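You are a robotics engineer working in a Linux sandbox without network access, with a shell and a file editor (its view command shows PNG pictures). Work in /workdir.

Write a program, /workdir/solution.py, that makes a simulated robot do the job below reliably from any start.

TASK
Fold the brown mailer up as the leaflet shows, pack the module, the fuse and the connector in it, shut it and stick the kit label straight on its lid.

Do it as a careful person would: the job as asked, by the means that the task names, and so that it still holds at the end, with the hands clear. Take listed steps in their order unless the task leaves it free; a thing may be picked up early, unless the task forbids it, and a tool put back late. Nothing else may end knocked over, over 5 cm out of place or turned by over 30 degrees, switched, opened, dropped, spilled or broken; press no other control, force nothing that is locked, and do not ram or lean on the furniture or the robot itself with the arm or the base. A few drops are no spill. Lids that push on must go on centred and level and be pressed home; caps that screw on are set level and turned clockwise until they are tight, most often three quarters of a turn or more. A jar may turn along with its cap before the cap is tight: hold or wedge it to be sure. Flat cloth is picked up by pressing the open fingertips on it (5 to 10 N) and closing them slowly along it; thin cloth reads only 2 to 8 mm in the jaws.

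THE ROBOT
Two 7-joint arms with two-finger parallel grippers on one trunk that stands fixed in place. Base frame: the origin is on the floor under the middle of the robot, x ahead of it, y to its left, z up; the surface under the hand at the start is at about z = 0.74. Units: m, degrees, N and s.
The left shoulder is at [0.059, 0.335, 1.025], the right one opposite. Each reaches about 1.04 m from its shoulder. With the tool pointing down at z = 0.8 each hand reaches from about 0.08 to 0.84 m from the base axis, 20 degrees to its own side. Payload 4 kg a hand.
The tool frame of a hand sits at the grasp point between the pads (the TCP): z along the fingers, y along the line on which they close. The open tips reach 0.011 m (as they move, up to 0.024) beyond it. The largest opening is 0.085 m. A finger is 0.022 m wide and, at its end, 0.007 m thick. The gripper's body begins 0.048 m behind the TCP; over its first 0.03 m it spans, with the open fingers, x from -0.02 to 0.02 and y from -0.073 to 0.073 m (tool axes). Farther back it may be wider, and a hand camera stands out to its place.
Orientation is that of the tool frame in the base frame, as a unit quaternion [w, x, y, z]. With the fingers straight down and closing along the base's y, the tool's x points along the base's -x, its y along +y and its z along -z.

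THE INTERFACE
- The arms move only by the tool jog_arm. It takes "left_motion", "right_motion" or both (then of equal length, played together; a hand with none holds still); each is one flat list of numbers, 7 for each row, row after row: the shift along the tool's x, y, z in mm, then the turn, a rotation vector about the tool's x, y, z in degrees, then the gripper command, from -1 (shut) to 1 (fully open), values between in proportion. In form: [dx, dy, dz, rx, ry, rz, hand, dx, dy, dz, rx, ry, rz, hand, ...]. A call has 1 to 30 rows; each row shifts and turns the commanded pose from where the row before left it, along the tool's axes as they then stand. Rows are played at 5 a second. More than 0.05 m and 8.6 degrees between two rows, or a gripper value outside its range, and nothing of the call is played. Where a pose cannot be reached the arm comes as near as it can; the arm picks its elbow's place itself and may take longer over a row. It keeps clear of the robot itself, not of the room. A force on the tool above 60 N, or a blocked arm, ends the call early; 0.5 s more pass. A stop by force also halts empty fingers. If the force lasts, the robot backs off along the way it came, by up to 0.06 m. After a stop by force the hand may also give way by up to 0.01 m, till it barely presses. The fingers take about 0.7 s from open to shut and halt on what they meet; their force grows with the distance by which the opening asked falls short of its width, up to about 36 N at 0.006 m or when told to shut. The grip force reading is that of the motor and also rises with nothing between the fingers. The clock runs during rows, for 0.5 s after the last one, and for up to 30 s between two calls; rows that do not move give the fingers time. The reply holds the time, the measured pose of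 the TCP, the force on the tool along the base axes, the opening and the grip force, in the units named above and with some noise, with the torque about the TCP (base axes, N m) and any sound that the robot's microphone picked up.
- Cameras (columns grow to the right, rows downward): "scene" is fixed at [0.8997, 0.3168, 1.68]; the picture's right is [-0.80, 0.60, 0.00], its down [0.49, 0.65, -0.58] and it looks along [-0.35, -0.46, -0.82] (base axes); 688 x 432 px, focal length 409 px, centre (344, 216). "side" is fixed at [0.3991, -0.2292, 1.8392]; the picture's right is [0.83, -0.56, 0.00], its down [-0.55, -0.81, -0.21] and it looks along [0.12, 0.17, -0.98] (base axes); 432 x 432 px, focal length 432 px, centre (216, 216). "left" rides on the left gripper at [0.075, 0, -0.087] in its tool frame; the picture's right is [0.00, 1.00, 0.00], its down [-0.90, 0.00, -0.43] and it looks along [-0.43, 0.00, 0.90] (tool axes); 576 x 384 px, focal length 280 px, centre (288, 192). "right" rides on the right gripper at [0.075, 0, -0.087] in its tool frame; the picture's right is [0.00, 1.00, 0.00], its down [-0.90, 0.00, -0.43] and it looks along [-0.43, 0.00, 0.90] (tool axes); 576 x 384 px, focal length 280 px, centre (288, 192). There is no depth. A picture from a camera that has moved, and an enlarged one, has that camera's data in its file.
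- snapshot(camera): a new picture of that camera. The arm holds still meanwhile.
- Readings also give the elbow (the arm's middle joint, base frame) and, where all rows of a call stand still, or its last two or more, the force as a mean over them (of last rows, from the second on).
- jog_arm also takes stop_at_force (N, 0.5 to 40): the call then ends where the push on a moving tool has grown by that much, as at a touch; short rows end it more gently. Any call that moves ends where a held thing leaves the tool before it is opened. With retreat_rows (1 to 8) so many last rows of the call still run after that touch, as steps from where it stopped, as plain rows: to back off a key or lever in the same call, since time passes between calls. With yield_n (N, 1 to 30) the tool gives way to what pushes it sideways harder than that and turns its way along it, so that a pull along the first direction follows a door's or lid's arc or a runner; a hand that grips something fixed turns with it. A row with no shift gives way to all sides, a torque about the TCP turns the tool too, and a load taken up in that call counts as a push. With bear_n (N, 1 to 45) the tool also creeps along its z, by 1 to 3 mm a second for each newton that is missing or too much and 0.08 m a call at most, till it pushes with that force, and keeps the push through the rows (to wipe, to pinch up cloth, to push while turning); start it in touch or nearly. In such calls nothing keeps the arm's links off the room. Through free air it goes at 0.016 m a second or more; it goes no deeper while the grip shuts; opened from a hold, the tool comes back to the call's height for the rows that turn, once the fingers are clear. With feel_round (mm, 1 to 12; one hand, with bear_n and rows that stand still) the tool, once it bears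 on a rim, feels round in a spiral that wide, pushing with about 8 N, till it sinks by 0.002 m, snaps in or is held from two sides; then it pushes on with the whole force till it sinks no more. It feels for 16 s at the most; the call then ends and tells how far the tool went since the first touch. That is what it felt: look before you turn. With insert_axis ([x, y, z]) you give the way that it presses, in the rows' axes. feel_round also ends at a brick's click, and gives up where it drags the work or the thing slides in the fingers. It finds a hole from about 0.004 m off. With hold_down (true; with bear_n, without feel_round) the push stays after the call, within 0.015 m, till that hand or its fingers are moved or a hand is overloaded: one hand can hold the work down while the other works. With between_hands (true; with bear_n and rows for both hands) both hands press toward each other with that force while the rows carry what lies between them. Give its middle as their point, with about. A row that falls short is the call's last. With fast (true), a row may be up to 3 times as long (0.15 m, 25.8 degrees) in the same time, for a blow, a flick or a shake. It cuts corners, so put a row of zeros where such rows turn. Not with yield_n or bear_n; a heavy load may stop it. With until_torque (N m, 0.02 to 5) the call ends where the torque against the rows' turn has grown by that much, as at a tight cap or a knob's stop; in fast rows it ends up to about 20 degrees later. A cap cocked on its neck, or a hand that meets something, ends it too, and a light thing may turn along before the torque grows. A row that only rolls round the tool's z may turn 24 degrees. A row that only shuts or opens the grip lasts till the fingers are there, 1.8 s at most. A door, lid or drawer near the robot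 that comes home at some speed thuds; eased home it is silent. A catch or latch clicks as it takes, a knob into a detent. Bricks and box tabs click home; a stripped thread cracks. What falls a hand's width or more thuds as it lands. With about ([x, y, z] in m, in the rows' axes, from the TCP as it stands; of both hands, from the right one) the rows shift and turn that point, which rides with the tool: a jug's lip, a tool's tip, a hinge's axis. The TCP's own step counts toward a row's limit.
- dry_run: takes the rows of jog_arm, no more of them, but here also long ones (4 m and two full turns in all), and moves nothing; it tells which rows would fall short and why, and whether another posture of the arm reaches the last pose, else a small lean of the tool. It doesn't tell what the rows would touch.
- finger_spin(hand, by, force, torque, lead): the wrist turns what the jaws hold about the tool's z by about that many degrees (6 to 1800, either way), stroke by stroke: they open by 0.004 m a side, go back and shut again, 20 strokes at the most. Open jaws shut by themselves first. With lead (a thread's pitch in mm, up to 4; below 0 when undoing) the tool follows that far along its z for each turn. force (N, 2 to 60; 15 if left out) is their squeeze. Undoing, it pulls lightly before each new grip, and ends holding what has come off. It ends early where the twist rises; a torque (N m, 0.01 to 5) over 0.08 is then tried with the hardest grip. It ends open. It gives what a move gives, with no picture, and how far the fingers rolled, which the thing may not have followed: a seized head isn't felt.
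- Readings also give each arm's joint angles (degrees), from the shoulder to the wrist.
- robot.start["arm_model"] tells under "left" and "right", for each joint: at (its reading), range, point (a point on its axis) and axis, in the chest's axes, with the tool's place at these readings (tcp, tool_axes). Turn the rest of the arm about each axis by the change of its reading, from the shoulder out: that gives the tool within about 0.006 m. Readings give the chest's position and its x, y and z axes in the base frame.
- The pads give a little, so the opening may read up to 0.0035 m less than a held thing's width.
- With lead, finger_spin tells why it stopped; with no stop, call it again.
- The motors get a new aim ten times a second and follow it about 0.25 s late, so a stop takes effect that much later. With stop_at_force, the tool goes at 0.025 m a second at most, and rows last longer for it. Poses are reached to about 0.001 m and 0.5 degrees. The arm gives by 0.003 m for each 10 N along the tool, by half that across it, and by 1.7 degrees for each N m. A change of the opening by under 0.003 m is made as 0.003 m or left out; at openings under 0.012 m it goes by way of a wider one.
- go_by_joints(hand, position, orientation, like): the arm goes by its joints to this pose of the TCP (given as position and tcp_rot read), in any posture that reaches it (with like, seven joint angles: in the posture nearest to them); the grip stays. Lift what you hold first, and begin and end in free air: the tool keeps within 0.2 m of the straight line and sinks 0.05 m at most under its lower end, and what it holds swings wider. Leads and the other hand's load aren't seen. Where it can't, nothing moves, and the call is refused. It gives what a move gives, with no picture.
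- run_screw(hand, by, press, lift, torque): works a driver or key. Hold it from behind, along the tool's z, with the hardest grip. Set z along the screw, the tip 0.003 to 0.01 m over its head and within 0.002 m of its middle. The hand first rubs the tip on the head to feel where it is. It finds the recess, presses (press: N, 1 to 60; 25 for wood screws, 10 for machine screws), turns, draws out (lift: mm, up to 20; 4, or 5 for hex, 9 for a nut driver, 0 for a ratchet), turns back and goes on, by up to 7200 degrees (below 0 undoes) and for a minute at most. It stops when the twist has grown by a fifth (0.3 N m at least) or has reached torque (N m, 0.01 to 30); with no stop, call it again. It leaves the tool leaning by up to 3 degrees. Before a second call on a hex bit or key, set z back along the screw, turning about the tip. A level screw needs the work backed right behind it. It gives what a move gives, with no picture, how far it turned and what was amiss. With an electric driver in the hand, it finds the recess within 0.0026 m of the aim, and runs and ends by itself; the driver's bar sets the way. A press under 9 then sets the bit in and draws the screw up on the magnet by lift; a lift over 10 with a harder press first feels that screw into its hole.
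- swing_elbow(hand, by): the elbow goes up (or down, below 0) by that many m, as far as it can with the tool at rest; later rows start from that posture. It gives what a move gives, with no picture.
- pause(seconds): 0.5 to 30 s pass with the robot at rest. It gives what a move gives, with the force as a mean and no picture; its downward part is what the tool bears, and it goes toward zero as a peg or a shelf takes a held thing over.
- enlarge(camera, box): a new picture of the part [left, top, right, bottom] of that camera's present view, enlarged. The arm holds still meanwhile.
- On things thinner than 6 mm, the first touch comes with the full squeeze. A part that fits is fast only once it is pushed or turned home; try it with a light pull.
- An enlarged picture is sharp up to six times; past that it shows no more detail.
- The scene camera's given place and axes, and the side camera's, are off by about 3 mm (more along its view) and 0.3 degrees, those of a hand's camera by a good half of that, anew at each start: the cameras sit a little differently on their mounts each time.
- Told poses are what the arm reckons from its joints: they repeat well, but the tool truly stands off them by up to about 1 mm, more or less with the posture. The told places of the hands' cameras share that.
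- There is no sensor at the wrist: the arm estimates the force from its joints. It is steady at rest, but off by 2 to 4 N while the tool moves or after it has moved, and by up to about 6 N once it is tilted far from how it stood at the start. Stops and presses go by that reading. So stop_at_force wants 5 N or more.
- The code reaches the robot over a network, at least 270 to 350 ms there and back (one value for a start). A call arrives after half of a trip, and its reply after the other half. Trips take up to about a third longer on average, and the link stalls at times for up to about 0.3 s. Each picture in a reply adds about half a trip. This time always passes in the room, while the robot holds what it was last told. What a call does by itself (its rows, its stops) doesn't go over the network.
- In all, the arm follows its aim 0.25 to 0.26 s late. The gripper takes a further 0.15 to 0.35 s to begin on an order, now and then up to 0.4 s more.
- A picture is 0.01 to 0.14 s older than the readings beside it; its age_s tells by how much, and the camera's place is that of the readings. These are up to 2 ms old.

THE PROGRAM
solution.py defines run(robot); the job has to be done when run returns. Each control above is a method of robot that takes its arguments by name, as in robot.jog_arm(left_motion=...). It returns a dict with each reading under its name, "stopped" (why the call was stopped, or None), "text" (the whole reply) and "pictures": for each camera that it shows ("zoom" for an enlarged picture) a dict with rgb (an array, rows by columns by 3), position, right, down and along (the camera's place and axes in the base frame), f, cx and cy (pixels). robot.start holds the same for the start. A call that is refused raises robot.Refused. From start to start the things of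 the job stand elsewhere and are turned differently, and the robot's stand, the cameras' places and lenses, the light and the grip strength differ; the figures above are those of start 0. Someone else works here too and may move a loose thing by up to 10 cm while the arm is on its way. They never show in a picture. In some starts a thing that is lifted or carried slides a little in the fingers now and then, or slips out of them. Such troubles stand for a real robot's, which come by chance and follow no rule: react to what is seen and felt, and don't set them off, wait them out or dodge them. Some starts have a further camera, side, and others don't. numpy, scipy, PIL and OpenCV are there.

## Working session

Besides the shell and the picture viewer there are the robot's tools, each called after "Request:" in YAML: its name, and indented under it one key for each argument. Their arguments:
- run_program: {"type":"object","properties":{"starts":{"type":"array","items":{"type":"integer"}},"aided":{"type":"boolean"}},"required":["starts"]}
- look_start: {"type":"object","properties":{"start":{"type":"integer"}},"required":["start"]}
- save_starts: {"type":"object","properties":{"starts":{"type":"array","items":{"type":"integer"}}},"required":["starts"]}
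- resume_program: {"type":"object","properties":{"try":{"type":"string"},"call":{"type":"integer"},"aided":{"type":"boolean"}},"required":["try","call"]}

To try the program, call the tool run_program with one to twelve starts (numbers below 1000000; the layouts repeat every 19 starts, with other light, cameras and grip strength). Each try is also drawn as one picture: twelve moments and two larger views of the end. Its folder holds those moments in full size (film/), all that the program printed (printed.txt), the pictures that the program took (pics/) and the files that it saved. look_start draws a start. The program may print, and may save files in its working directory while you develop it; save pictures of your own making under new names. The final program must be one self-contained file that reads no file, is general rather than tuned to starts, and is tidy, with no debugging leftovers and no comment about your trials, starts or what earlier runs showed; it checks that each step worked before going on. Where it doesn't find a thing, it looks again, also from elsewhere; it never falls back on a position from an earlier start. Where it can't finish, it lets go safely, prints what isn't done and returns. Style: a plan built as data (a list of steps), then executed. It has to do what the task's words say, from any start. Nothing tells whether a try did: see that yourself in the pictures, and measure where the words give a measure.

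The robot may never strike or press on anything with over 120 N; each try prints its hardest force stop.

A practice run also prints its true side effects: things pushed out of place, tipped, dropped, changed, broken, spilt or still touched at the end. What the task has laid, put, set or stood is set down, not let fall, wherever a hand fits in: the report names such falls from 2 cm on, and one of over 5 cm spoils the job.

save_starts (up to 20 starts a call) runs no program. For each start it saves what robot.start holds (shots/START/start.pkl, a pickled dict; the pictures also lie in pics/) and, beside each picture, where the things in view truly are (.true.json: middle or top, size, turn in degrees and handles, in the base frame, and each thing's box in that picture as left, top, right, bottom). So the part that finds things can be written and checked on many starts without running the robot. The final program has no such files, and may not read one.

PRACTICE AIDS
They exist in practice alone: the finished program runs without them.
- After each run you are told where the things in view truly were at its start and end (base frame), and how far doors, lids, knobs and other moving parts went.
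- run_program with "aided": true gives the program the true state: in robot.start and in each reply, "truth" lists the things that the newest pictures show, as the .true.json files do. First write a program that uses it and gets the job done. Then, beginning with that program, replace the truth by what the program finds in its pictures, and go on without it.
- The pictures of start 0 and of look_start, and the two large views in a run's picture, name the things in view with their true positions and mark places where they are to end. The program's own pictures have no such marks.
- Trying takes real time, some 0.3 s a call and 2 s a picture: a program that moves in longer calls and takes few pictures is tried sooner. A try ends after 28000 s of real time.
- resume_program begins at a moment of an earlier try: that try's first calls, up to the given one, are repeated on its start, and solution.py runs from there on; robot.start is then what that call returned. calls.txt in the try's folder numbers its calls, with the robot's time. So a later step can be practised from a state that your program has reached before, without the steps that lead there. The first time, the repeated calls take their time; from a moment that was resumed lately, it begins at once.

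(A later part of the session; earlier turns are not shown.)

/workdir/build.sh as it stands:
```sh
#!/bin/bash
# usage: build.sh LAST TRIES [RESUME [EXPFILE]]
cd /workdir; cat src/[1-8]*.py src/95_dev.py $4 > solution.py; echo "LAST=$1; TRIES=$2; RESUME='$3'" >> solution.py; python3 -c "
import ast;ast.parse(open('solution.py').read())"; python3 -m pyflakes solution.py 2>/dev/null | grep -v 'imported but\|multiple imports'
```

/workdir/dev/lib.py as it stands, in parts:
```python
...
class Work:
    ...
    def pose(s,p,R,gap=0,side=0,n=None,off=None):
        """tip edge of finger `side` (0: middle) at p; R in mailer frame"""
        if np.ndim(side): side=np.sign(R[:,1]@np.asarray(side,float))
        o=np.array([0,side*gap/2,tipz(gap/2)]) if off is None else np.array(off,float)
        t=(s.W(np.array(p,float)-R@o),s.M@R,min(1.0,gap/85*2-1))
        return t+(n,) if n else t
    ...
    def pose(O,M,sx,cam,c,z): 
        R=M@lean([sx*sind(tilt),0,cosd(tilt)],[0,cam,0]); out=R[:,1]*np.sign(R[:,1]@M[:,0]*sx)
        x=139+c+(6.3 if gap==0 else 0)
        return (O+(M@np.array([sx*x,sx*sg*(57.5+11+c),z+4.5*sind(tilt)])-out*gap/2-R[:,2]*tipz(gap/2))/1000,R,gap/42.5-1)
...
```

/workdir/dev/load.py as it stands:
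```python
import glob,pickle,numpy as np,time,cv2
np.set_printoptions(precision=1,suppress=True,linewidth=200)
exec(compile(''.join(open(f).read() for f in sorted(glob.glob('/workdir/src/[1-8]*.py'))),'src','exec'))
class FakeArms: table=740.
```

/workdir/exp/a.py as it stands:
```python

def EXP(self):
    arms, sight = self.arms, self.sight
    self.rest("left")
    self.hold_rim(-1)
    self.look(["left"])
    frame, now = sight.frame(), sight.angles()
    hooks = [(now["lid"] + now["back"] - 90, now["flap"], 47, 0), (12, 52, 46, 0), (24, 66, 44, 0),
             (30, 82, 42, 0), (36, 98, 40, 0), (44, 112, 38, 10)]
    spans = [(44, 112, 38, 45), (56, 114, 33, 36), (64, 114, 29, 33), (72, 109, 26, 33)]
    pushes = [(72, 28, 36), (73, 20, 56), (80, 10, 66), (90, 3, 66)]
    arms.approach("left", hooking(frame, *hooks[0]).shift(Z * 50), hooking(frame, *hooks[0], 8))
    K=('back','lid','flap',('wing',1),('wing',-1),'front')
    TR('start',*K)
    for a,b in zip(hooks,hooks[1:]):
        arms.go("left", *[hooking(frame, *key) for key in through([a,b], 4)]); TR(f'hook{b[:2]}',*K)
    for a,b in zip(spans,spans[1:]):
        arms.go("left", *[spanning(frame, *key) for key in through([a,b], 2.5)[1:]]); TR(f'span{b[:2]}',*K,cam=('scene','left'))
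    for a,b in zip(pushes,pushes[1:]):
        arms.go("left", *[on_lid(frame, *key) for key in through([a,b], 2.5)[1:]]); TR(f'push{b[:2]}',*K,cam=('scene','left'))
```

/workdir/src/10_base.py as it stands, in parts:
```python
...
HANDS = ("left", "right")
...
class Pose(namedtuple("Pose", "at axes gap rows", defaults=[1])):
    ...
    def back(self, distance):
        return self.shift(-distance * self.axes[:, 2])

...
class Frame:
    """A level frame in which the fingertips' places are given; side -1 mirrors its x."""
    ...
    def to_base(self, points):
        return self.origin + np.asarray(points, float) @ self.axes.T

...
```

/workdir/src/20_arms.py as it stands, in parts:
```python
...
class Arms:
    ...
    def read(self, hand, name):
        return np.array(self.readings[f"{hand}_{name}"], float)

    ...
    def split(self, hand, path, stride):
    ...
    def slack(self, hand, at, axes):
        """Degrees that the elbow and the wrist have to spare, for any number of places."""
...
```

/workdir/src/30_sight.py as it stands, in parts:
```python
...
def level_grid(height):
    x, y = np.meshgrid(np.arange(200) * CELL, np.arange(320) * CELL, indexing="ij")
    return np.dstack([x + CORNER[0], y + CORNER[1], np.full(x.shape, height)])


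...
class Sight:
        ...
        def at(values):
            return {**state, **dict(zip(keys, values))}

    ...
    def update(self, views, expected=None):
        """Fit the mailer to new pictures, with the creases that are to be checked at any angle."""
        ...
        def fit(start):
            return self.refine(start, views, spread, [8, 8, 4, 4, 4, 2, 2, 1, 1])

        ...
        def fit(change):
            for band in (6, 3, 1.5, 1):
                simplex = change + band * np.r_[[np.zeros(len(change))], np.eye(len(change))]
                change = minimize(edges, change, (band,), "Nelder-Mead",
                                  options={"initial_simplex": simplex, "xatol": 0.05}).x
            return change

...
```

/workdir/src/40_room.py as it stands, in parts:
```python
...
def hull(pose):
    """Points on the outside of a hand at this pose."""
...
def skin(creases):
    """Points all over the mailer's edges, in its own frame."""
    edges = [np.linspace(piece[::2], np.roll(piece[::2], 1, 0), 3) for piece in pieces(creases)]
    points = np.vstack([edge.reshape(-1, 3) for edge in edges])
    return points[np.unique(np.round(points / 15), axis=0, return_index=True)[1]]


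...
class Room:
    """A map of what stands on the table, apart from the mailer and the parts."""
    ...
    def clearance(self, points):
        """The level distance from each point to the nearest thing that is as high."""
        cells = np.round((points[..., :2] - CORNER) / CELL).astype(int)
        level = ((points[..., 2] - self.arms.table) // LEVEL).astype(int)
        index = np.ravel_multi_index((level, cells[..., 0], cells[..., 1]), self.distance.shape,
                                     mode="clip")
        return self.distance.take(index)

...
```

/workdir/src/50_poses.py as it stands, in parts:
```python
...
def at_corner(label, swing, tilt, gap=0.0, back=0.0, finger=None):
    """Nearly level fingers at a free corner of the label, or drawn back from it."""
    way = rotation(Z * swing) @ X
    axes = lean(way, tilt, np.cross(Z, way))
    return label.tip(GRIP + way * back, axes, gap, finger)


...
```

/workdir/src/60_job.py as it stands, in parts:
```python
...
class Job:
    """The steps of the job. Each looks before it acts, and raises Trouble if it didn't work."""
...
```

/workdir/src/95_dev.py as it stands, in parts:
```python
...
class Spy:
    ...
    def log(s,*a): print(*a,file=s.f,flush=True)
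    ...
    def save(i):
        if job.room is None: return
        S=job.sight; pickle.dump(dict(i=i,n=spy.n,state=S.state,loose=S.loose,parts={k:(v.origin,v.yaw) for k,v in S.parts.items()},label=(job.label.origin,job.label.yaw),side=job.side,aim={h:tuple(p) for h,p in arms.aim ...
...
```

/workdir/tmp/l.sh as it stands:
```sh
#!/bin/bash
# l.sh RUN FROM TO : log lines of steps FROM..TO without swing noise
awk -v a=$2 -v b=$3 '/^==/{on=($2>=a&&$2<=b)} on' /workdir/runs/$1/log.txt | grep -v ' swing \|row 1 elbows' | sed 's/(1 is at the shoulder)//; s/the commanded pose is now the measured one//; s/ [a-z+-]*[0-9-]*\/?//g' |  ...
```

Request:
resume_program:
  try: "079_start16"
  call: 456
  aided: true

```text
start 16: the program ran to its end; ended at 1260 s after 42 calls; force stops 0; side effects: bx box lid is still touched; bx box left side is still touched; bx box left roll is still touched; picture: runs/080_start16/film.png
truly, at the start (base frame, m): brown mailer middle [0.354, 0.114, 0.741], turned -107.0 degrees; module middle [0.381, 0.504, 0.749], turned 46.0 degrees; brown mailer inside top [0.358, 0.112, 0.743], turned -107.0 degrees; fuse middle [0.305, 0.36, 0.75], turned 29.0 degrees; connector middle [0.51, 0.33, 0.751], turned 156.0 degrees; kit label middle [0.28, -0.229, 0.815], turned -113.0 degrees; brown mailer right back ear middle [0.401, -0.019, 0.741], turned to 0.0 degrees (shut 90.0, open 0.0); brown mailer right outer wall middle [0.318, -0.001, 0.741], turned to -0.0 degrees (shut 90.0, open 0.0); brown mailer right wall top middle [0.308, -0.032, 0.741], turned to 0.0 degrees (shut 90.0, open 0.0); brown mailer right inner wall middle [0.299, -0.062, 0.741], turned to 0.0 degrees (shut 90.0, open 0.0); brown mailer back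 wall middle [0.436, 0.088, 0.741], turned to -0.0 degrees (shut 90.0, open 0.0); brown mailer right lid wing middle [0.486, -0.034, 0.741], turned to 0.0 degrees (shut 90.0, open 0.0); brown mailer right front ear middle [0.24, 0.032, 0.741], turned to -0.0 degrees (shut 90.0, open 0.0); brown mailer lid middle [0.516, 0.063, 0.741], turned to -0.0 degrees (shut 90.0, open 0.0); brown mailer front wall middle [0.273, 0.139, 0.741], turned to 0.0 degrees (shut 90.0, open 0.0); label feeder middle [0.324, -0.248, 0.777], turned -113.0 degrees
truly, at the end (base frame, m): brown mailer middle [0.457, 0.043, 0.741], turned 98.0 degrees; module middle [0.458, 0.042, 0.752], turned 8.0 degrees; brown mailer inside top [0.453, 0.042, 0.743], turned 98.0 degrees; fuse middle [0.463, -0.012, 0.753], turned 8.0 degrees; connector middle [0.45, 0.094, 0.754], turned -172.0 degrees; kit label middle [0.286, -0.227, 0.815], turned -117.0 degrees; brown mailer left wall top middle [0.469, -0.043, 0.799], turned to 91.6 degrees (shut 90.0, open 0.0); brown mailer tuck flap middle [0.534, 0.053, 0.792], turned to 26.3 degrees (shut 90.0, open 0.0); brown mailer left lid wing middle [0.469, -0.034, 0.78], turned to 93.5 degrees (shut 90.0, open 0.0); brown mailer left outer wall middle [0.469, -0.047, 0.771], turned to 90.4 degrees (shut 90.0, open 0.0); brown mailer left front ear middle [0.5, -0.039, 0.769], turned to 91.0 degrees (shut 90.0, open 0.0); brown mailer left inner wall middle [0.468, -0.04, 0.771], turned to 87.7 degrees (shut 90.0, open 0.0); brown mailer front wall middle [0.513, 0.051, 0.77], turned to 90.2 degrees (shut 90.0, open 0.0); brown mailer left back ear middle [0.438, -0.047, 0.769], turned to 91.0 degrees (shut 90.0, open 0.0); brown mailer lid middle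 [0.457, 0.043, 0.801], turned to 87.2 degrees (shut 90.0, open 0.0); brown mailer right lid wing middle [0.448, 0.121, 0.78], turned to 91.4 degrees (shut 90.0, open 0.0)
truly, parts that move: brown mailer right back ear turns from 90 (shut) to 0 (open) degrees: 0 at the start, -37.5 to 153.4 on the way, 89.5 at the end; brown mailer right outer wall turns from 90 (shut) to 0 (open) degrees: -0 at the start, -0 to 90.5 on the way, 89.5 at the end; brown mailer right wall top turns from 90 (shut) to 0 (open) degrees: 0 at the start, 0 to 98.7 on the way, 93.5 at the end; brown mailer right inner wall turns from 90 (shut) to 0 (open) degrees: 0 at the start, 0 to 99.7 on the way, 85.8 at the end; brown mailer back wall turns from 90 (shut) to 0 (open) degrees: -0 at the start, -0 to 149.1 on the way, 89.4 at the end; brown mailer right lid wing turns from 90 (shut) to 0 (open) degrees: 0 at the start, -5.8 to 153.8 on the way, 91.4 at the end; brown mailer right front ear turns from 90 (shut) to 0 (open) degrees: -0 at the start, -57 to 155 on the way, 89.5 at the end; brown mailer lid turns from 90 (shut) to 0 (open) degrees: -0 at the start, -19.4 to 87.2 on the way, 87.2 at the end
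```

```bash
cd /workdir && cat runs/080_start16/log.txt | cut -c1-200; ls runs/080_start16/pics
```

```text
  #460 r (486,40,452) err 1.2 -1.0 0.9 mis 0 L-1/-2
  #466 l (485,41,451) err -0.2 -0.4 0.5 mis 0 L-0/-2
  #469 start B89 L-2 T38 w+? w-94 F90 ([486.0, 41.0], 91, 0) lF[-1,-1,0]e[0,0,0]g50.0 rF[-5,6,26]e[1,-2,14]g86.1
  #471 hook(12, 52) B89 L-1 T38 w+? w-94 F90 ([486.0, 41.0], 91, 0) lF[0,0,-1]e[1,0,0]g50.0 rF[-5,6,26]e[1,-2,13]g86.1
  #473 hook(24, 66) B? L19 T44 w+91 w-94 F90 ([486.0, 41.0], 91, 0) lF[0,-2,4]e[1,-1,2]g50.8 rF[-5,5,25]e[1,-2,13]g86.1
  #475 hook(30, 82) B? L32 T37 w+91 w-94 F90 ([486.0, 41.0], 92, 0) lF[1,-7,15]e[1,-7,11]g54.4 rF[-5,5,25]e[1,-2,13]g86.1
  #477 hook(36, 98) B? L45 T29 w+91 w-94 F90 ([483.0, 43.0], 93, 0) lF[3,-17,22]e[3,-14,17]g57.5 rF[-4,5,23]e[1,-1,12]g86.3
  #479 hook(44, 112) B? L52 T34 w+91 w-94 F90 ([479.0, 44.0], 95, 1) lF[4,-21,22]e[6,-18,17]g58.8 rF[-5,7,24]e[1,0,12]g86.3
  #480 STOP stopped in row 5 (right hand): the held thing left the tool; the commanded pose is now the measured one
  #483 span(56, 114) B? L70 T20 w+91 w-94 F90 ([456.0, 43.0], 98, 0) lF[12,-16,8]e[10,-10,6]g43.7 rF[-6,13,22]e[0,5,11]g85.7
  #486 span(64, 114) B? L74 T21 w+91 w-94 F90 ([456.0, 43.0], 98, 0) lF[12,-16,6]e[10,-9,5]g39.9 rF[-7,13,22]e[0,5,11]g85.7
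  #489 span(72, 109) B? L80 T17 w+? w-94 F90 ([456.0, 43.0], 98, 0) lF[11,-15,4]e[10,-8,4]g39.9 rF[-7,12,22]e[-1,5,11]g85.7
  #492 push(73, 20) B? L78 T18 w+91 w-94 F90 ([457.0, 43.0], 98, 0) lF[2,-3,0]e[1,0,0]g56.5 rF[-8,9,22]e[-2,3,11]g85.7
  #495 push(80, 10) B? L81 T26 w+? w-94 F90 ([457.0, 43.0], 98, 0) lF[-2,-1,0]e[0,0,0]g66.8 rF[-7,8,21]e[-2,2,11]g85.7
  #498 push(90, 3) B? L87 T26 w+? w-94 F90 ([457.0, 43.0], 98, 0) lF[1,0,2]e[0,1,2]g67.2 rF[-7,9,21]e[-1,2,11]g85.7
518_right.json
518_right.png
524_left.json
524_left.png
527_scene.json
527_scene.png
529_scene.json
529_scene.png
531_scene.json
531_scene.png
533_scene.json
533_scene.png
535_scene.json
535_scene.png
537_scene.json
537_scene.png
540_scene.json
540_scene.png
541_left.json
541_left.png
543_scene.json
543_scene.png
544_left.json
544_left.png
546_scene.json
546_scene.png
547_left.json
547_left.png
549_scene.json
549_scene.png
550_left.json
550_left.png
552_scene.json
552_scene.png
553_left.json
553_left.png
555_scene.json
555_scene.png
556_left.json
556_left.png
```

```bash
cd /workdir && cat > tmp/sheet.py <<'E'
import sys,json,numpy as np
from PIL import Image
# sheet.py RUN CAM x,y,z half  first last : crops round a base point
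run,cam,pt,half=sys.argv[1],sys.argv[2],np.array(eval(sys.argv[3]))/1000,int(sys.argv[4])
import glob
fs=sorted(glob.glob(f'/workdir/runs/{run}/pics/*_{cam}.png'))
if len(sys.argv)>5: fs=fs[int(sys.argv[5]):int(sys.argv[6])]
ims=[]
for f in fs:
    j=json.load(open(f[:-4]+'.json')); d=pt-j['position']; z=d@j['along']
    u,v=j['cx']+j['f']*(d@j['right'])/z,j['cy']+j['f']*(d@j['down'])/z
    m=Image.open(f); ims.append((m.crop((u-half,v-half,u+half,v+half)) if half else m).resize((400,400) if half else (450,300),Image.LANCZOS))
w,h=ims[0].size; n=min(4,len(ims)); W=Image.new('RGB',(w*n,h*((len(ims)+n-1)//n)))
for i,m in enumerate(ims): W.paste(m,(w*(i%n),h*(i//n)))
W.save('/workdir/tmp/a.png'); print([f[-13:] for f in fs])
E
python3 tmp/sheet.py 080_start16 scene 470,40,850 70
```

```text
['527_scene.png', '529_scene.png', '531_scene.png', '533_scene.png', '535_scene.png', '537_scene.png', '540_scene.png', '543_scene.png', '546_scene.png', '549_scene.png', '552_scene.png', '555_scene.png']
```

View /workdir/tmp/a.png

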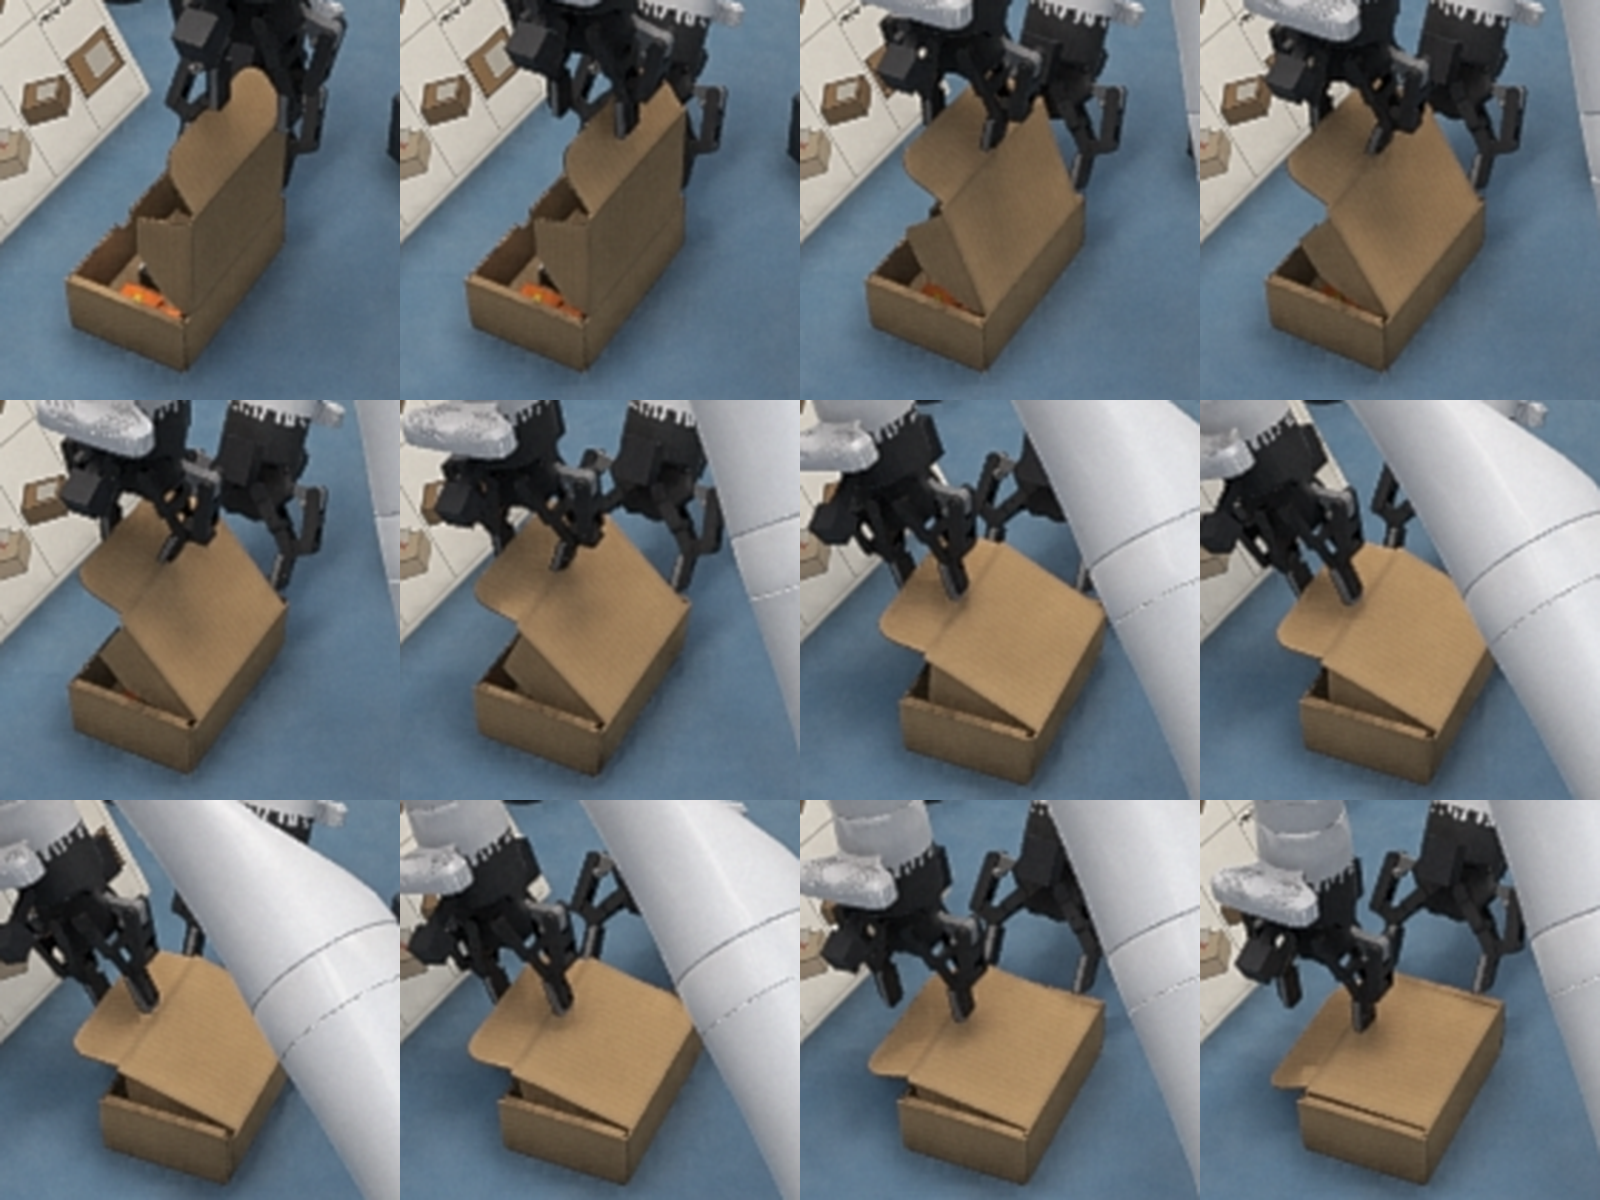

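```bash
cd /workdir && sed -i 's/now\["flap"\], 47, 0), (12, 52, 46, 0), (24, 66, 44, 0),/now["flap"], 38, 0), (12, 52, 39, 0), (24, 66, 40, 0),/; s/(30, 82, 42, 0), (36, 98, 40, 0), (44, 112, 38, 10)/(30, 82, 40, 0), (36, 98, 39, 0), (44, 112, 38, 10)/' exp/a.py && sed -i "s/,cam=('scene','left')//" exp/a.py && ./build.sh 20 1 079_start16/state18.pkl exp/a.py
```

```text
(no output)
```

Request:
resume_program:
  try: "079_start16"
  call: 456
  aided: true

```text
start 16: the program ran to its end; ended at 1255 s after 35 calls; force stops 0; side effects: bx box lid is still touched; bx box left side is still touched; bx box left roll is still touched; picture: runs/081_start16/film.png
truly, at the start (base frame, m): brown mailer middle [0.354, 0.114, 0.741], turned -107.0 degrees; module middle [0.381, 0.504, 0.749], turned 46.0 degrees; brown mailer inside top [0.358, 0.112, 0.743], turned -107.0 degrees; fuse middle [0.305, 0.36, 0.75], turned 29.0 degrees; connector middle [0.51, 0.33, 0.751], turned 156.0 degrees; kit label middle [0.28, -0.229, 0.815], turned -113.0 degrees; brown mailer right back ear middle [0.401, -0.019, 0.741], turned to 0.0 degrees (shut 90.0, open 0.0); brown mailer right outer wall middle [0.318, -0.001, 0.741], turned to -0.0 degrees (shut 90.0, open 0.0); brown mailer right wall top middle [0.308, -0.032, 0.741], turned to 0.0 degrees (shut 90.0, open 0.0); brown mailer right inner wall middle [0.299, -0.062, 0.741], turned to 0.0 degrees (shut 90.0, open 0.0); brown mailer back wall middle [0.436, 0.088, 0.741], turned to -0.0 degrees (shut 90.0, open 0.0); brown mailer right lid wing middle [0.486, -0.034, 0.741], turned to 0.0 degrees (shut 90.0, open 0.0); brown mailer right front ear middle [0.24, 0.032, 0.741], turned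 to -0.0 degrees (shut 90.0, open 0.0); brown mailer lid middle [0.516, 0.063, 0.741], turned to -0.0 degrees (shut 90.0, open 0.0); brown mailer front wall middle [0.273, 0.139, 0.741], turned to 0.0 degrees (shut 90.0, open 0.0); label feeder middle [0.324, -0.248, 0.777], turned -113.0 degrees
truly, at the end (base frame, m): brown mailer middle [0.486, 0.041, 0.741], turned 92.0 degrees; module middle [0.485, 0.041, 0.752], turned 2.0 degrees; brown mailer inside top [0.482, 0.041, 0.743], turned 92.0 degrees; fuse middle [0.484, -0.013, 0.753], turned 2.0 degrees; connector middle [0.482, 0.094, 0.754], turned -178.0 degrees; kit label middle [0.286, -0.227, 0.815], turned -117.0 degrees; brown mailer left wall top middle [0.488, -0.045, 0.799], turned to 93.2 degrees (shut 90.0, open 0.0); brown mailer left lid wing middle [0.489, -0.037, 0.779], turned to 93.5 degrees (shut 90.0, open 0.0); brown mailer left outer wall middle [0.488, -0.049, 0.771], turned to 90.4 degrees (shut 90.0, open 0.0); brown mailer left inner wall middle [0.488, -0.042, 0.77], turned to 86.1 degrees (shut 90.0, open 0.0); brown mailer tuck flap middle [0.54, 0.043, 0.775], turned to 91.2 degrees (shut 90.0, open 0.0); brown mailer front wall middle [0.543, 0.043, 0.77], turned to 89.4 degrees (shut 90.0, open 0.0); brown mailer left front ear middle [0.52, -0.045, 0.769], turned to 90.0 degrees (shut 90.0, open 0.0); brown mailer lid middle [0.485, 0.041, 0.8], turned to 88.3 degrees (shut 90.0, open 0.0); brown mailer right lid wing middle [0.484, 0.12, 0.779], turned to 91.4 degrees (shut 90.0, open 0.0); brown mailer right wall top middle [0.484, 0.129, 0.799], turned to 93.5 degrees (shut 90.0, open 0.0)
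truly, parts that move: brown mailer right back ear turns from 90 (shut) to 0 (open) degrees: 0 at the start, 0 to 89.5 on the way, 89.5 at the end; brown mailer right outer wall turns from 90 (shut) to 0 (open) degrees: -0 at the start, -0 to 89.5 on the way, 89.5 at the end; brown mailer right wall top turns from 90 (shut) to 0 (open) degrees: 0 at the start, 0 to 93.5 on the way, 93.5 at the end; brown mailer right inner wall turns from 90 (shut) to 0 (open) degrees: 0 at the start, 0 to 85.8 on the way, 85.8 at the end; brown mailer back wall turns from 90 (shut) to 0 (open) degrees: -0 at the start, -0 to 91.3 on the way, 91.3 at the end; brown mailer right lid wing turns from 90 (shut) to 0 (open) degrees: 0 at the start, 0 to 91.5 on the way, 91.4 at the end; brown mailer right front ear turns from 90 (shut) to 0 (open) degrees: -0 at the start, -0 to 89.5 on the way, 89.5 at the end; brown mailer lid turns from 90 (shut) to 0 (open) degrees: -0 at the start, -2.2 to 88.3 on the way, 88.3 at the end
```

```bash
cd /workdir && cat runs/081_start16/log.txt | cut -c1-200; python3 tmp/sheet.py 081_start16 scene 470,40,850 70
```

```text
  #460 r (486,40,452) err 1.1 -1.1 0.9 mis 0 L-1/-2
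  #466 l (485,40,451) err -0.4 -0.5 0.4 mis 0 L-0/-2
  #469 start B89 L-2 T38 w+91 w-94 F90 ([486.0, 41.0], 91, 0) lF[-1,-1,0]e[0,0,0]g50.0 rF[-5,5,22]e[1,-2,12]g86.1
  #471 hook(12, 52) B91 L13 T46 w+91 w-94 F90 ([486.0, 41.0], 91, 0) lF[0,0,1]e[0,-1,0]g50.0 rF[-5,4,22]e[1,-2,12]g86.1
  #473 hook(24, 66) B91 L25 T60 w+91 w-94 F90 ([486.0, 41.0], 91, 0) lF[-1,-2,2]e[0,0,0]g50.0 rF[-5,4,22]e[1,-2,12]g86.1
  #475 hook(30, 82) B91 L31 T73 w+91 w-94 F90 ([486.0, 41.0], 91, 0) lF[0,-2,3]e[0,-2,2]g50.4 rF[-5,4,22]e[1,-2,12]g86.1
  #477 hook(36, 98) B91 L36 T91 w+91 w-94 F90 ([486.0, 41.0], 91, 0) lF[-1,-4,3]e[0,-2,2]g50.4 rF[-4,4,22]e[1,-2,12]g86.1
  #479 hook(44, 112) B? L43 T107 w+91 w-94 F90 ([486.0, 41.0], 91, 0) lF[-1,-3,2]e[0,-2,2]g50.4 rF[-4,4,22]e[1,-2,12]g86.1
  #481 span(56, 114) B? L52 T114 w+91 w-94 F90 ([486.0, 41.0], 91, 0) lF[1,1,0]e[1,1,1]g41.2 rF[-4,4,22]e[1,-2,12]g86.1
  #483 span(64, 114) B? L60 T114 w+91 w-94 F90 ([486.0, 41.0], 91, 0) lF[-1,-2,1]e[0,0,1]g37.2 rF[-4,4,22]e[1,-2,12]g86.1
  #485 span(72, 109) B? L69 T109 w+91 w-94 F90 ([486.0, 41.0], 91, 0) lF[-2,-3,1]e[0,0,0]g37.6 rF[-5,4,22]e[1,-2,12]g86.1
  #487 push(73, 20) B? L70 T103 w+91 w-94 F90 ([486.0, 41.0], 91, 0) lF[0,-1,-2]e[0,0,0]g57.1 rF[-5,4,22]e[1,-2,12]g86.1
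  #489 push(80, 10) B? L77 T100 w+91 w-94 F90 ([486.0, 41.0], 91, 0) lF[-2,-1,0]e[0,0,0]g65.9 rF[-5,4,22]e[1,-2,12]g86.1
  #491 push(90, 3) B? L88 T91 w+91 w-94 F89 ([486.0, 41.0], 92, 0) lF[0,-1,1]e[0,0,0]g65.9 rF[-5,4,22]e[1,-2,12]g86.1
['528_scene.png', '530_scene.png', '532_scene.png', '534_scene.png', '536_scene.png', '538_scene.png', '540_scene.png', '542_scene.png', '544_scene.png', '546_scene.png', '548_scene.png', '550_scene.png']
```

```bash
cd /workdir && tmp/l.sh 079_start9 19 20 230 | head -14; echo; tmp/l.sh 079_start15 19 20 230 | head -24; grep -H -A3 "== 19" runs/07[79]_start*/log.txt | grep "label fit" | head -0; python3 - <<'E'
import pickle,glob,numpy as np
for f in sorted(glob.glob('/workdir/runs/07[79]_start*/state19.pkl')):
    d=pickle.load(open(f,'rb')); s=d['state']
    print(f.split('/')[3], 'label',np.round(d['label'][0][:2]),round((d['label'][1]+180)%360-180),'tray',round(s['x']),round(s['y']),round(s['yaw']%360),'edge',d['edge'])
E
```

```text
== 19 lay the label on the lid #446 t=1150 [19, 27, 142] [18, -27, 143]
  #449 label fit [-0.7, -1.4, -1.4]
  #451 label fit [-0.3, -1.6, -1.3]
  #453 NEAR arms 102
  #454 NEAR trunk left 0 [349.0, 48.0, 906.0] [84.0, -116.0, 948.0]
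  #454 left hand o row 12 (row 12: joint 5, 7 at its end ; short by 0.014 m and 6.0 degrees) elbows [0.349, 0.048, 0.9057] [0.086, -0.3311, 1.4453] at [0.249, -0.3508, 0.8349] [0.38, -0.3794, 1.0309]
  #455 NEAR trunk left 0 [349.0, 48.0, 907.0] [84.0, -116.0, 948.0]
  #456 NEAR trunk left 0 [349.0, 47.0, 907.0] [85.0, -117.0, 947.0]
  #456 left hand o row 1 (row 1: joint 5, 7 at its end ; short by 0.015 m and 6.0 degrees) elbows [0.3491, 0.047, 0.9069] [0.086, -0.3311, 1.4453] at [0.2492, -0.3521, 0.8349] [0.38, -0.3794, 1.0309]
  #457 NEAR trunk left 0 [349.0, 47.0, 907.0] [85.0, -117.0, 947.0]
  #458 NEAR trunk left 0 [351.0, 49.0, 907.0] [90.0, -122.0, 945.0]
  #458 left hand o row 1 (row 1: joint 5, 7 at its end ; short by 0.006 m and 1.0 degrees) elbows [0.351, 0.049, 0.9067] [0.086, -0.3311, 1.4453] at [0.253, -0.3588, 0.8344] [0.38, -0.3794, 1.0309]
  #459 NEAR trunk left 1 [352.0, 50.0, 907.0] [91.0, -122.0, 945.0]
  #460 NEAR trunk left 5 [351.0, 48.0, 910.0] [95.0, -131.0, 942.0]

== 19 lay the label on the lid #457 t=1206 [12, 32, 144] [13, -26, 143]
  #460 label fit [2.5, 1.8, 2.3]
  #462 label fit [2.7, 1.8, 2.3]
  #468 right hand  row 5 (row 5: the arm would meet the other arm; short by 0.02 m and 0.0 degrees) elbows [0.4139, 0.2038, 1.2149] [0.1021, -0.304, 1.4431] at [0.3969, -0.3403, 0.942] [0.3923, -0.2332, 1.032]
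  #469 right hand  row 1 (row 1: the arm would meet the other arm; short by 0.022 m and 0.0 degrees) elbows [0.4159, 0.2051, 1.212] [0.1059, -0.3009, 1.442] at [0.3972, -0.3404, 0.9415] [0.3939, -0.2249, 1.031]
  #470 right hand  row 1 (row 1: the arm would meet the other arm; short by 0.026 m and 0.0 degrees) elbows [0.4151, 0.2051, 1.213] [0.105, -0.301, 1.442] at [0.3972, -0.3404, 0.9421] [0.3936, -0.2237, 1.0315]
  #471 right hand  row 1 (row 1: the arm would meet the other arm; short by 0.025 m and 0.0 degrees) elbows [0.416, 0.205, 1.2122] [0.1059, -0.3009, 1.442] at [0.3972, -0.3403, 0.942] [0.3938, -0.2229, 1.0314]
  #472 right hand  row 1 (row 1: the arm would meet the other arm; short by 0.026 m and 0.0 degrees) elbows [0.416, 0.205, 1.2122] [0.1059, -0.3009, 1.442] at [0.3971, -0.3403, 0.9418] [0.3938, -0.2228, 1.0315]
  #473 right hand  row 1 (row 1: the arm would meet the other arm; short by 0.026 m and 0.0 degrees) elbows [0.416, 0.205, 1.2122] [0.1059, -0.3009, 1.442] at [0.3971, -0.3403, 0.9417] [0.3938, -0.2228, 1.0315]
  #473 TROUBLE the right hand can't reach its pose ['lay_label', 'look', 'travel', 'move']
  #474 left hand o row 1 (row 1: the arm would meet the other arm; short by 0.03 m and 0.0 degrees) elbows [0.416, 0.205, 1.2122] [0.1059, -0.3009, 1.442] at [0.3972, -0.3404, 0.9419] [0.3938, -0.2227, 1.0315]
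  #476 left hand o row 1 (row 1: the arm would meet the other arm; short by 0.02 m and 1.0 degrees) elbows [0.416, 0.205, 1.2122] [0.1059, -0.3009, 1.442] at [0.3971, -0.3404, 0.9419] [0.3938, -0.2227, 1.0315]
  #478 left hand o row 1 (row 1: the arm would meet the other arm; short by 0.02 m and 1.0 degrees) elbows [0.416, 0.205, 1.2122] [0.1059, -0.3009, 1.442] at [0.3971, -0.3404, 0.9417] [0.3938, -0.2227, 1.0315]
  #480 left hand o row 1 (row 1: the arm would meet the other arm; short by 0.021 m and 1.0 degrees) elbows [0.3991, 0.193, 1.2329] [0.1059, -0.3009, 1.442] at [0.3968, -0.3405, 0.9414] [0.3938, -0.2226, 1.0315]
  #482 left hand o row 1 (row 1: the arm would meet the other arm; short by 0.021 m and 1.0 degrees) elbows [0.3991, 0.193, 1.2329] [0.1059, -0.3009, 1.442] at [0.3968, -0.3405, 0.9414] [0.3938, -0.2226, 1.0315]
  #484 left hand o row 1 (row 1: the arm would meet the other arm; short by 0.021 m and 1.0 degrees) elbows [0.3991, 0.193, 1.2329] [0.1059, -0.3009, 1.442] at [0.3968, -0.3405, 0.9413] [0.3938, -0.2226, 1.0315]
  #486 right hand  row 5 (row 5: the arm would meet the other arm; short by 0.021 m and 0.0 degrees) elbows [0.3991, 0.1939, 1.2341] [0.104, -0.3001, 1.4419] at [0.3969, -0.3403, 0.9414] [0.3934, -0.2341, 1.0301]
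  #487 right hand  row 1 (row 1: the arm would meet the other arm; short by 0.022 m and 0.0 degrees) elbows [0.3999, 0.194, 1.2321] [0.1059, -0.298, 1.4421] at [0.3971, -0.3401, 0.9409] [0.3944, -0.2253, 1.0299]
  #488 right hand  row 1 (row 1: the arm would meet the other arm; short by 0.026 m and 0.0 degrees) elbows [0.4001, 0.194, 1.233] [0.1059, -0.298, 1.4421] at [0.397, -0.34, 0.9413] [0.3945, -0.2248, 1.0302]
  #489 right hand  row 1 (row 1: the arm would meet the other arm; short by 0.027 m and 0.0 degrees) elbows [0.3999, 0.1942, 1.232] [0.1059, -0.298, 1.4421] at [0.397, -0.3401, 0.9412] [0.3946, -0.2245, 1.0302]
  #490 right hand  row 1 (row 1: the arm would meet the other arm; short by 0.026 m and 0.0 degrees) elbows [0.3999, 0.1942, 1.232] [0.1059, -0.298, 1.4421] at [0.397, -0.3401, 0.9412] [0.3946, -0.2245, 1.0302]
  #491 right hand  row 1 (row 1: the arm would meet the other arm; short by 0.026 m and 0.0 degrees) elbows [0.3999, 0.1942, 1.232] [0.1059, -0.298, 1.4421] at [0.397, -0.3401, 0.9412] [0.3946, -0.2245, 1.0302]
  #491 TROUBLE the right hand can't reach its pose ['lay_label', 'look', 'travel', 'move']
  #492 left hand o row 1 (row 1: the arm would meet the other arm; short by 0.03 m and 0.0 degrees) elbows [0.3999, 0.1942, 1.232] [0.1059, -0.298, 1.4421] at [0.397, -0.3401, 0.9412] [0.3946, -0.2245, 1.0302]
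077_start1 label [ 315. -335.] -78 tray 477 13 89 edge 200.0
077_start10 label [ 510. -430.] -108 tray 443 -39 89 edge 350.0
077_start11 label [ 425. -345.] -102 tray 538 59 91 edge 350.0
077_start16 label [ 285. -230.] -108 tray 503 26 93 edge 200.0
077_start17 label [ 440. -450.] -126 tray 513 2 92 edge 350.0
077_start18 label [ 730. -335.] -78 tray 511 6 90 edge 400.0
077_start2 label [ 570. -430.] -126 tray 473 -11 90 edge 350.0
077_start3 label [ 495. -450.] -120 tray 516 5 91 edge 400.0
077_start4 label [ 460. -240.] -96 tray 397 115 90 edge 300.0
077_start7 label [ 525. -255.] -78 tray 441 105 91 edge 200.0
077_start8 label [ 520. -340.] -60 tray 405 28 91 edge 250.0
077_start9 label [ 325. -420.] -54 tray 474 -22 90 edge 250.0
079_start13 label [ 445. -360.] -96 tray 522 56 91 edge 300.0
079_start14 label [ 445. -355.] -108 tray 522 46 89 edge 350.0
079_start15 label [ 435. -380.] -78 tray 404 40 90 edge 195.0
079_start19 label [ 490. -440.] -120 tray 508 5 90 edge 350.0
079_start24 label [ 460. -320.] -120 tray 401 56 90 edge 195.0
079_start25 label [ 520. -320.] -66 tray 410 39 90 edge 250.0
079_start31 label [ 295. -360.] -48 tray 475 -36 92 edge 200.0
079_start9 label [ 325. -420.] -54 tray 470 -18 91 edge 250.0
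```

```bash
cd /workdir && cat > tmp/lg.py <<'E'
exec(open('dev/load.py').read())
import sys
from PIL import Image
class R:
    start=pickle.load(open('/workdir/shots/0/start.pkl','rb'))
def jobfrom(f):
    d=pickle.load(open(f,'rb')); job=Job(R)
    job.sight.state,job.sight.loose=d['state'],d['loose']; job.sight.parts={k:Frame(*v) for k,v in d['parts'].items()}
    job.label=Frame(*d['label']); job.side=d['side']
    job.room=Room.__new__(Room); job.room.__dict__.update(arms=job.arms,sight=job.sight,points=level_grid(740),distance=d['distance'].astype(float)); job.sight.edge=d['edge']
    return job
if __name__=='__main__':
  for f in sorted(glob.glob('/workdir/runs/07[79]_start*/state19.pkl')):
    job=jobfrom(f); self=job; arms=job.arms
    mailer = KDTree(self.sight.frame().to_base(skin(self.sight.state)))
    out=[]
    for hand in HANDS:
        frame = Frame(self.label.origin, self.label.yaw, 1 if hand == "right" else -1); o=[]
        for swing in (0, -15, -30, -45):
            for tilt in (75, 70, 65):
                poses = [at_corner(frame, swing, tilt, 24, back) for back in (0, 50)]
                points = np.vstack([hull(pose)[8:] for pose in poses])
                spare = [min(arms.slack(hand, pose.at, pose.axes) for pose in poses), self.room.clearance(points[points[:, 2] > arms.table + 80]).min() / 3, mailer.query(points)[0].min() / 3 - 10]
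                o.append((round(min(*spare, 8) + swing / 15 + tilt / 4,1), swing, tilt,np.round(spare).astype(int).tolist(),poses[1].back(310).at[:2].round().astype(int).tolist()))
        out.append(max(o))
    print(f.split('/')[3][4:],'L',*out[0],'| R',*out[1])
E
python3 tmp/lg.py; python3 -c "
from PIL import Image
W=Image.new('RGB',(688*2,432*2))
for i,s in enumerate(['079_start9','079_start15','079_start16','077_start18']): W.paste(Image.open(f'runs/{s}/pics/000_scene.png'),(688*(i%2),432*(i//2)))
W.save('tmp/a.png')"
```

```text
start1 L 26.8 0 75 [19, 107, 22] [210, 46] | R 26.8 0 75 [31, 13, 114] [374, -726]
start10 L 25.5 0 70 [26, 60, 10] [606, -56] | R 26.8 0 75 [42, 135, 120] [365, -798]
start11 L 25.8 -15 75 [39, 117, 8] [387, 53] | R 26.8 0 75 [40, 27, 133] [320, -726]
start16 L 25.8 -15 75 [12, 107, 15] [288, 170] | R 23.0 0 75 [4, 64, 103] [140, -598]
start17 L 24.5 -15 70 [35, 83, 11] [564, -79] | R 26.8 0 75 [35, 56, 137] [189, -755]
start18 L 25.5 0 70 [33, 38, 9] [626, 37] | R 24.8 -30 75 [37, 15, 114] [596, -716]
start2 L 23.5 -30 70 [29, 54, 9] [602, -36] | R 26.8 0 75 [45, 127, 120] [319, -735]
start3 L 24.5 -15 70 [31, 83, 10] [579, -68] | R 26.8 0 75 [46, 52, 137] [277, -780]
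start4 L 22.8 -15 65 [27, 100, 8] [383, 133] | R 26.8 0 75 [37, 48, 113] [395, -630]
start7 L 24.2 0 65 [36, 45, 9] [424, 106] | R 26.8 0 75 [29, 38, 118] [584, -646]
start8 L 25.8 -15 75 [40, 75, 9] [225, -70] | R 25.3 -15 75 [8, 8, 124] [607, -731]
start9 L 26.8 0 75 [42, 137, 50] [74, -115] | R 24.2 0 65 [9, 23, 111] [526, -737]
start13 L 25.5 0 70 [53, 92, 9] [461, 26] | R 25.8 -15 75 [37, 12, 134] [285, -727]
start14 L 25.5 0 70 [60, 90, 8] [541, 19] | R 26.8 0 75 [38, 19, 128] [300, -723]
start15 L 25.5 0 70 [39, 68, 8] [331, -8] | R 24.2 0 65 [24, 28, 131] [489, -751]
start19 L 24.5 -15 70 [35, 77, 9] [574, -58] | R 26.8 0 75 [44, 43, 134] [272, -770]
start24 L 26.8 0 75 [40, 8, 15] [636, 34] | R 26.8 0 75 [22, 35, 110] [242, -650]
start25 L 24.8 -30 75 [41, 88, 12] [188, -91] | R 25.8 -15 75 [21, 15, 120] [565, -718]
start31 L 26.8 0 75 [37, 140, 50] [13, -83] | R 26.8 0 75 [9, 23, 85] [541, -669]
start9 L 26.8 0 75 [42, 137, 51] [74, -115] | R 24.2 0 65 [9, 22, 113] [526, -737]
```

View /workdir/tmp/a.png

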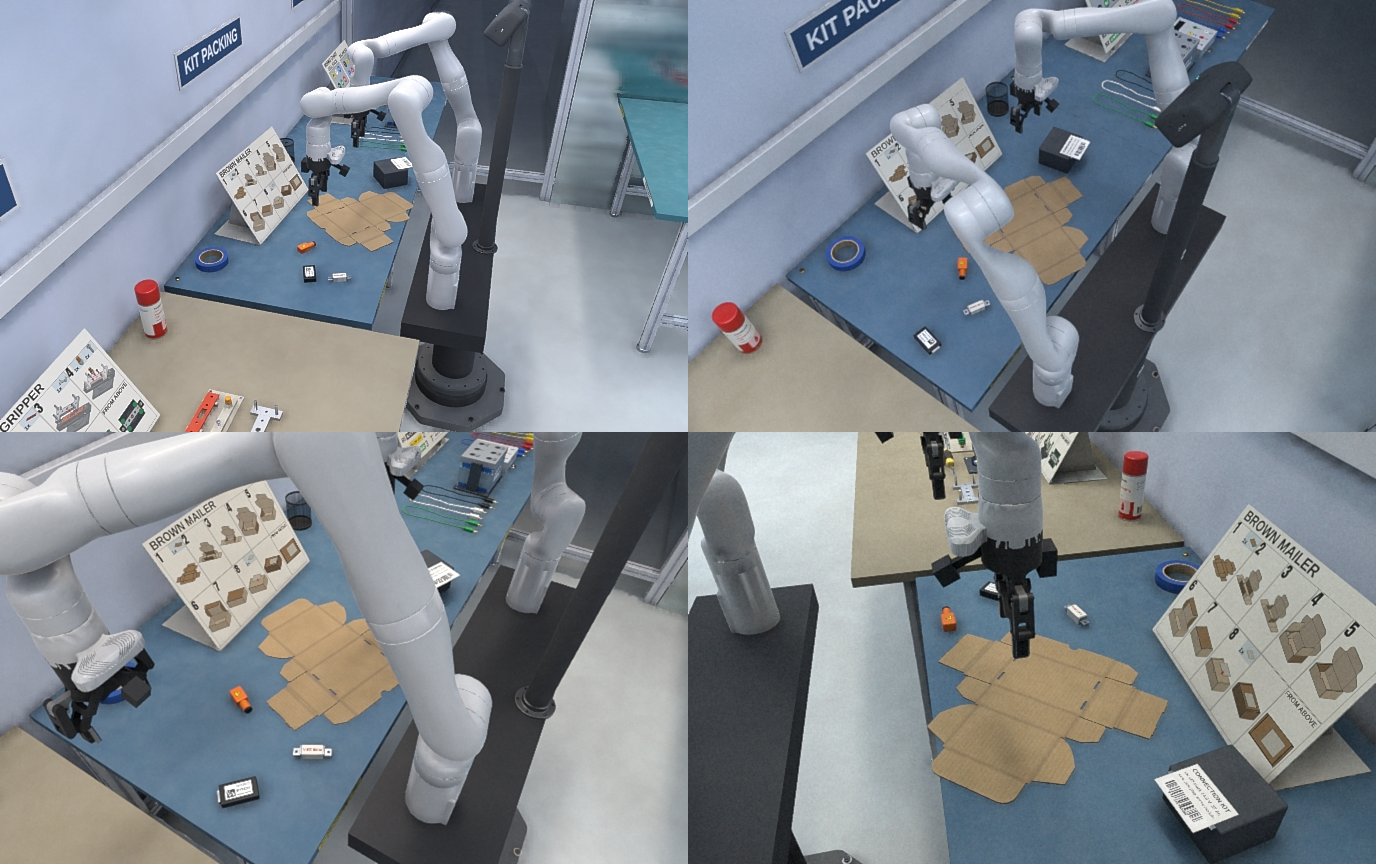

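```bash
cd /workdir && cat > tmp/nudge.py <<'E'
import pickle,glob,re,sys,numpy as np
for run in sorted(glob.glob(f'/workdir/runs/{sys.argv[1]}_start*')):
    steps=[(int(m[2]),int(m[1])) for m in re.finditer(r'== (\d+) .*?#(\d+)',open(run+'/log.txt').read())]
    last={}
    for n in sorted(int(re.findall(r'fit(\d+)',f)[0]) for f in glob.glob(run+'/fit*.pkl')):
        T=pickle.load(open(f'{run}/fit{n}.pkl','rb'))[4]
        for name,t in T.items():
            if name.startswith('brown') or name in('module','fuse','connector','kit label') or 'centre' not in t: continue
            p=np.r_[1000*np.array(t['centre'][:2]),t.get('yaw',0)]
            if name in last and abs(p-last[name][1]).max()>0.9: print(run[-11:],name,last[name][0],'->',n,(p-last[name][1]).round(1),'steps',[s for c,s in steps if c<=last[name][0]][-1:],[s for c,s in steps if c<n][-1:])
            last[name]=n,p
E
python3 tmp/nudge.py 07[79]
```

```text
077_start16 green plug 357 -> 385 [ 0. 44.  0.] steps [13] [13]
079_start16 label feeder 95 -> 121 [ 4. -1. -4.] steps [4] [4]
079_start16 green plug 338 -> 365 [ 0. 44.  0.] steps [13] [13]
```

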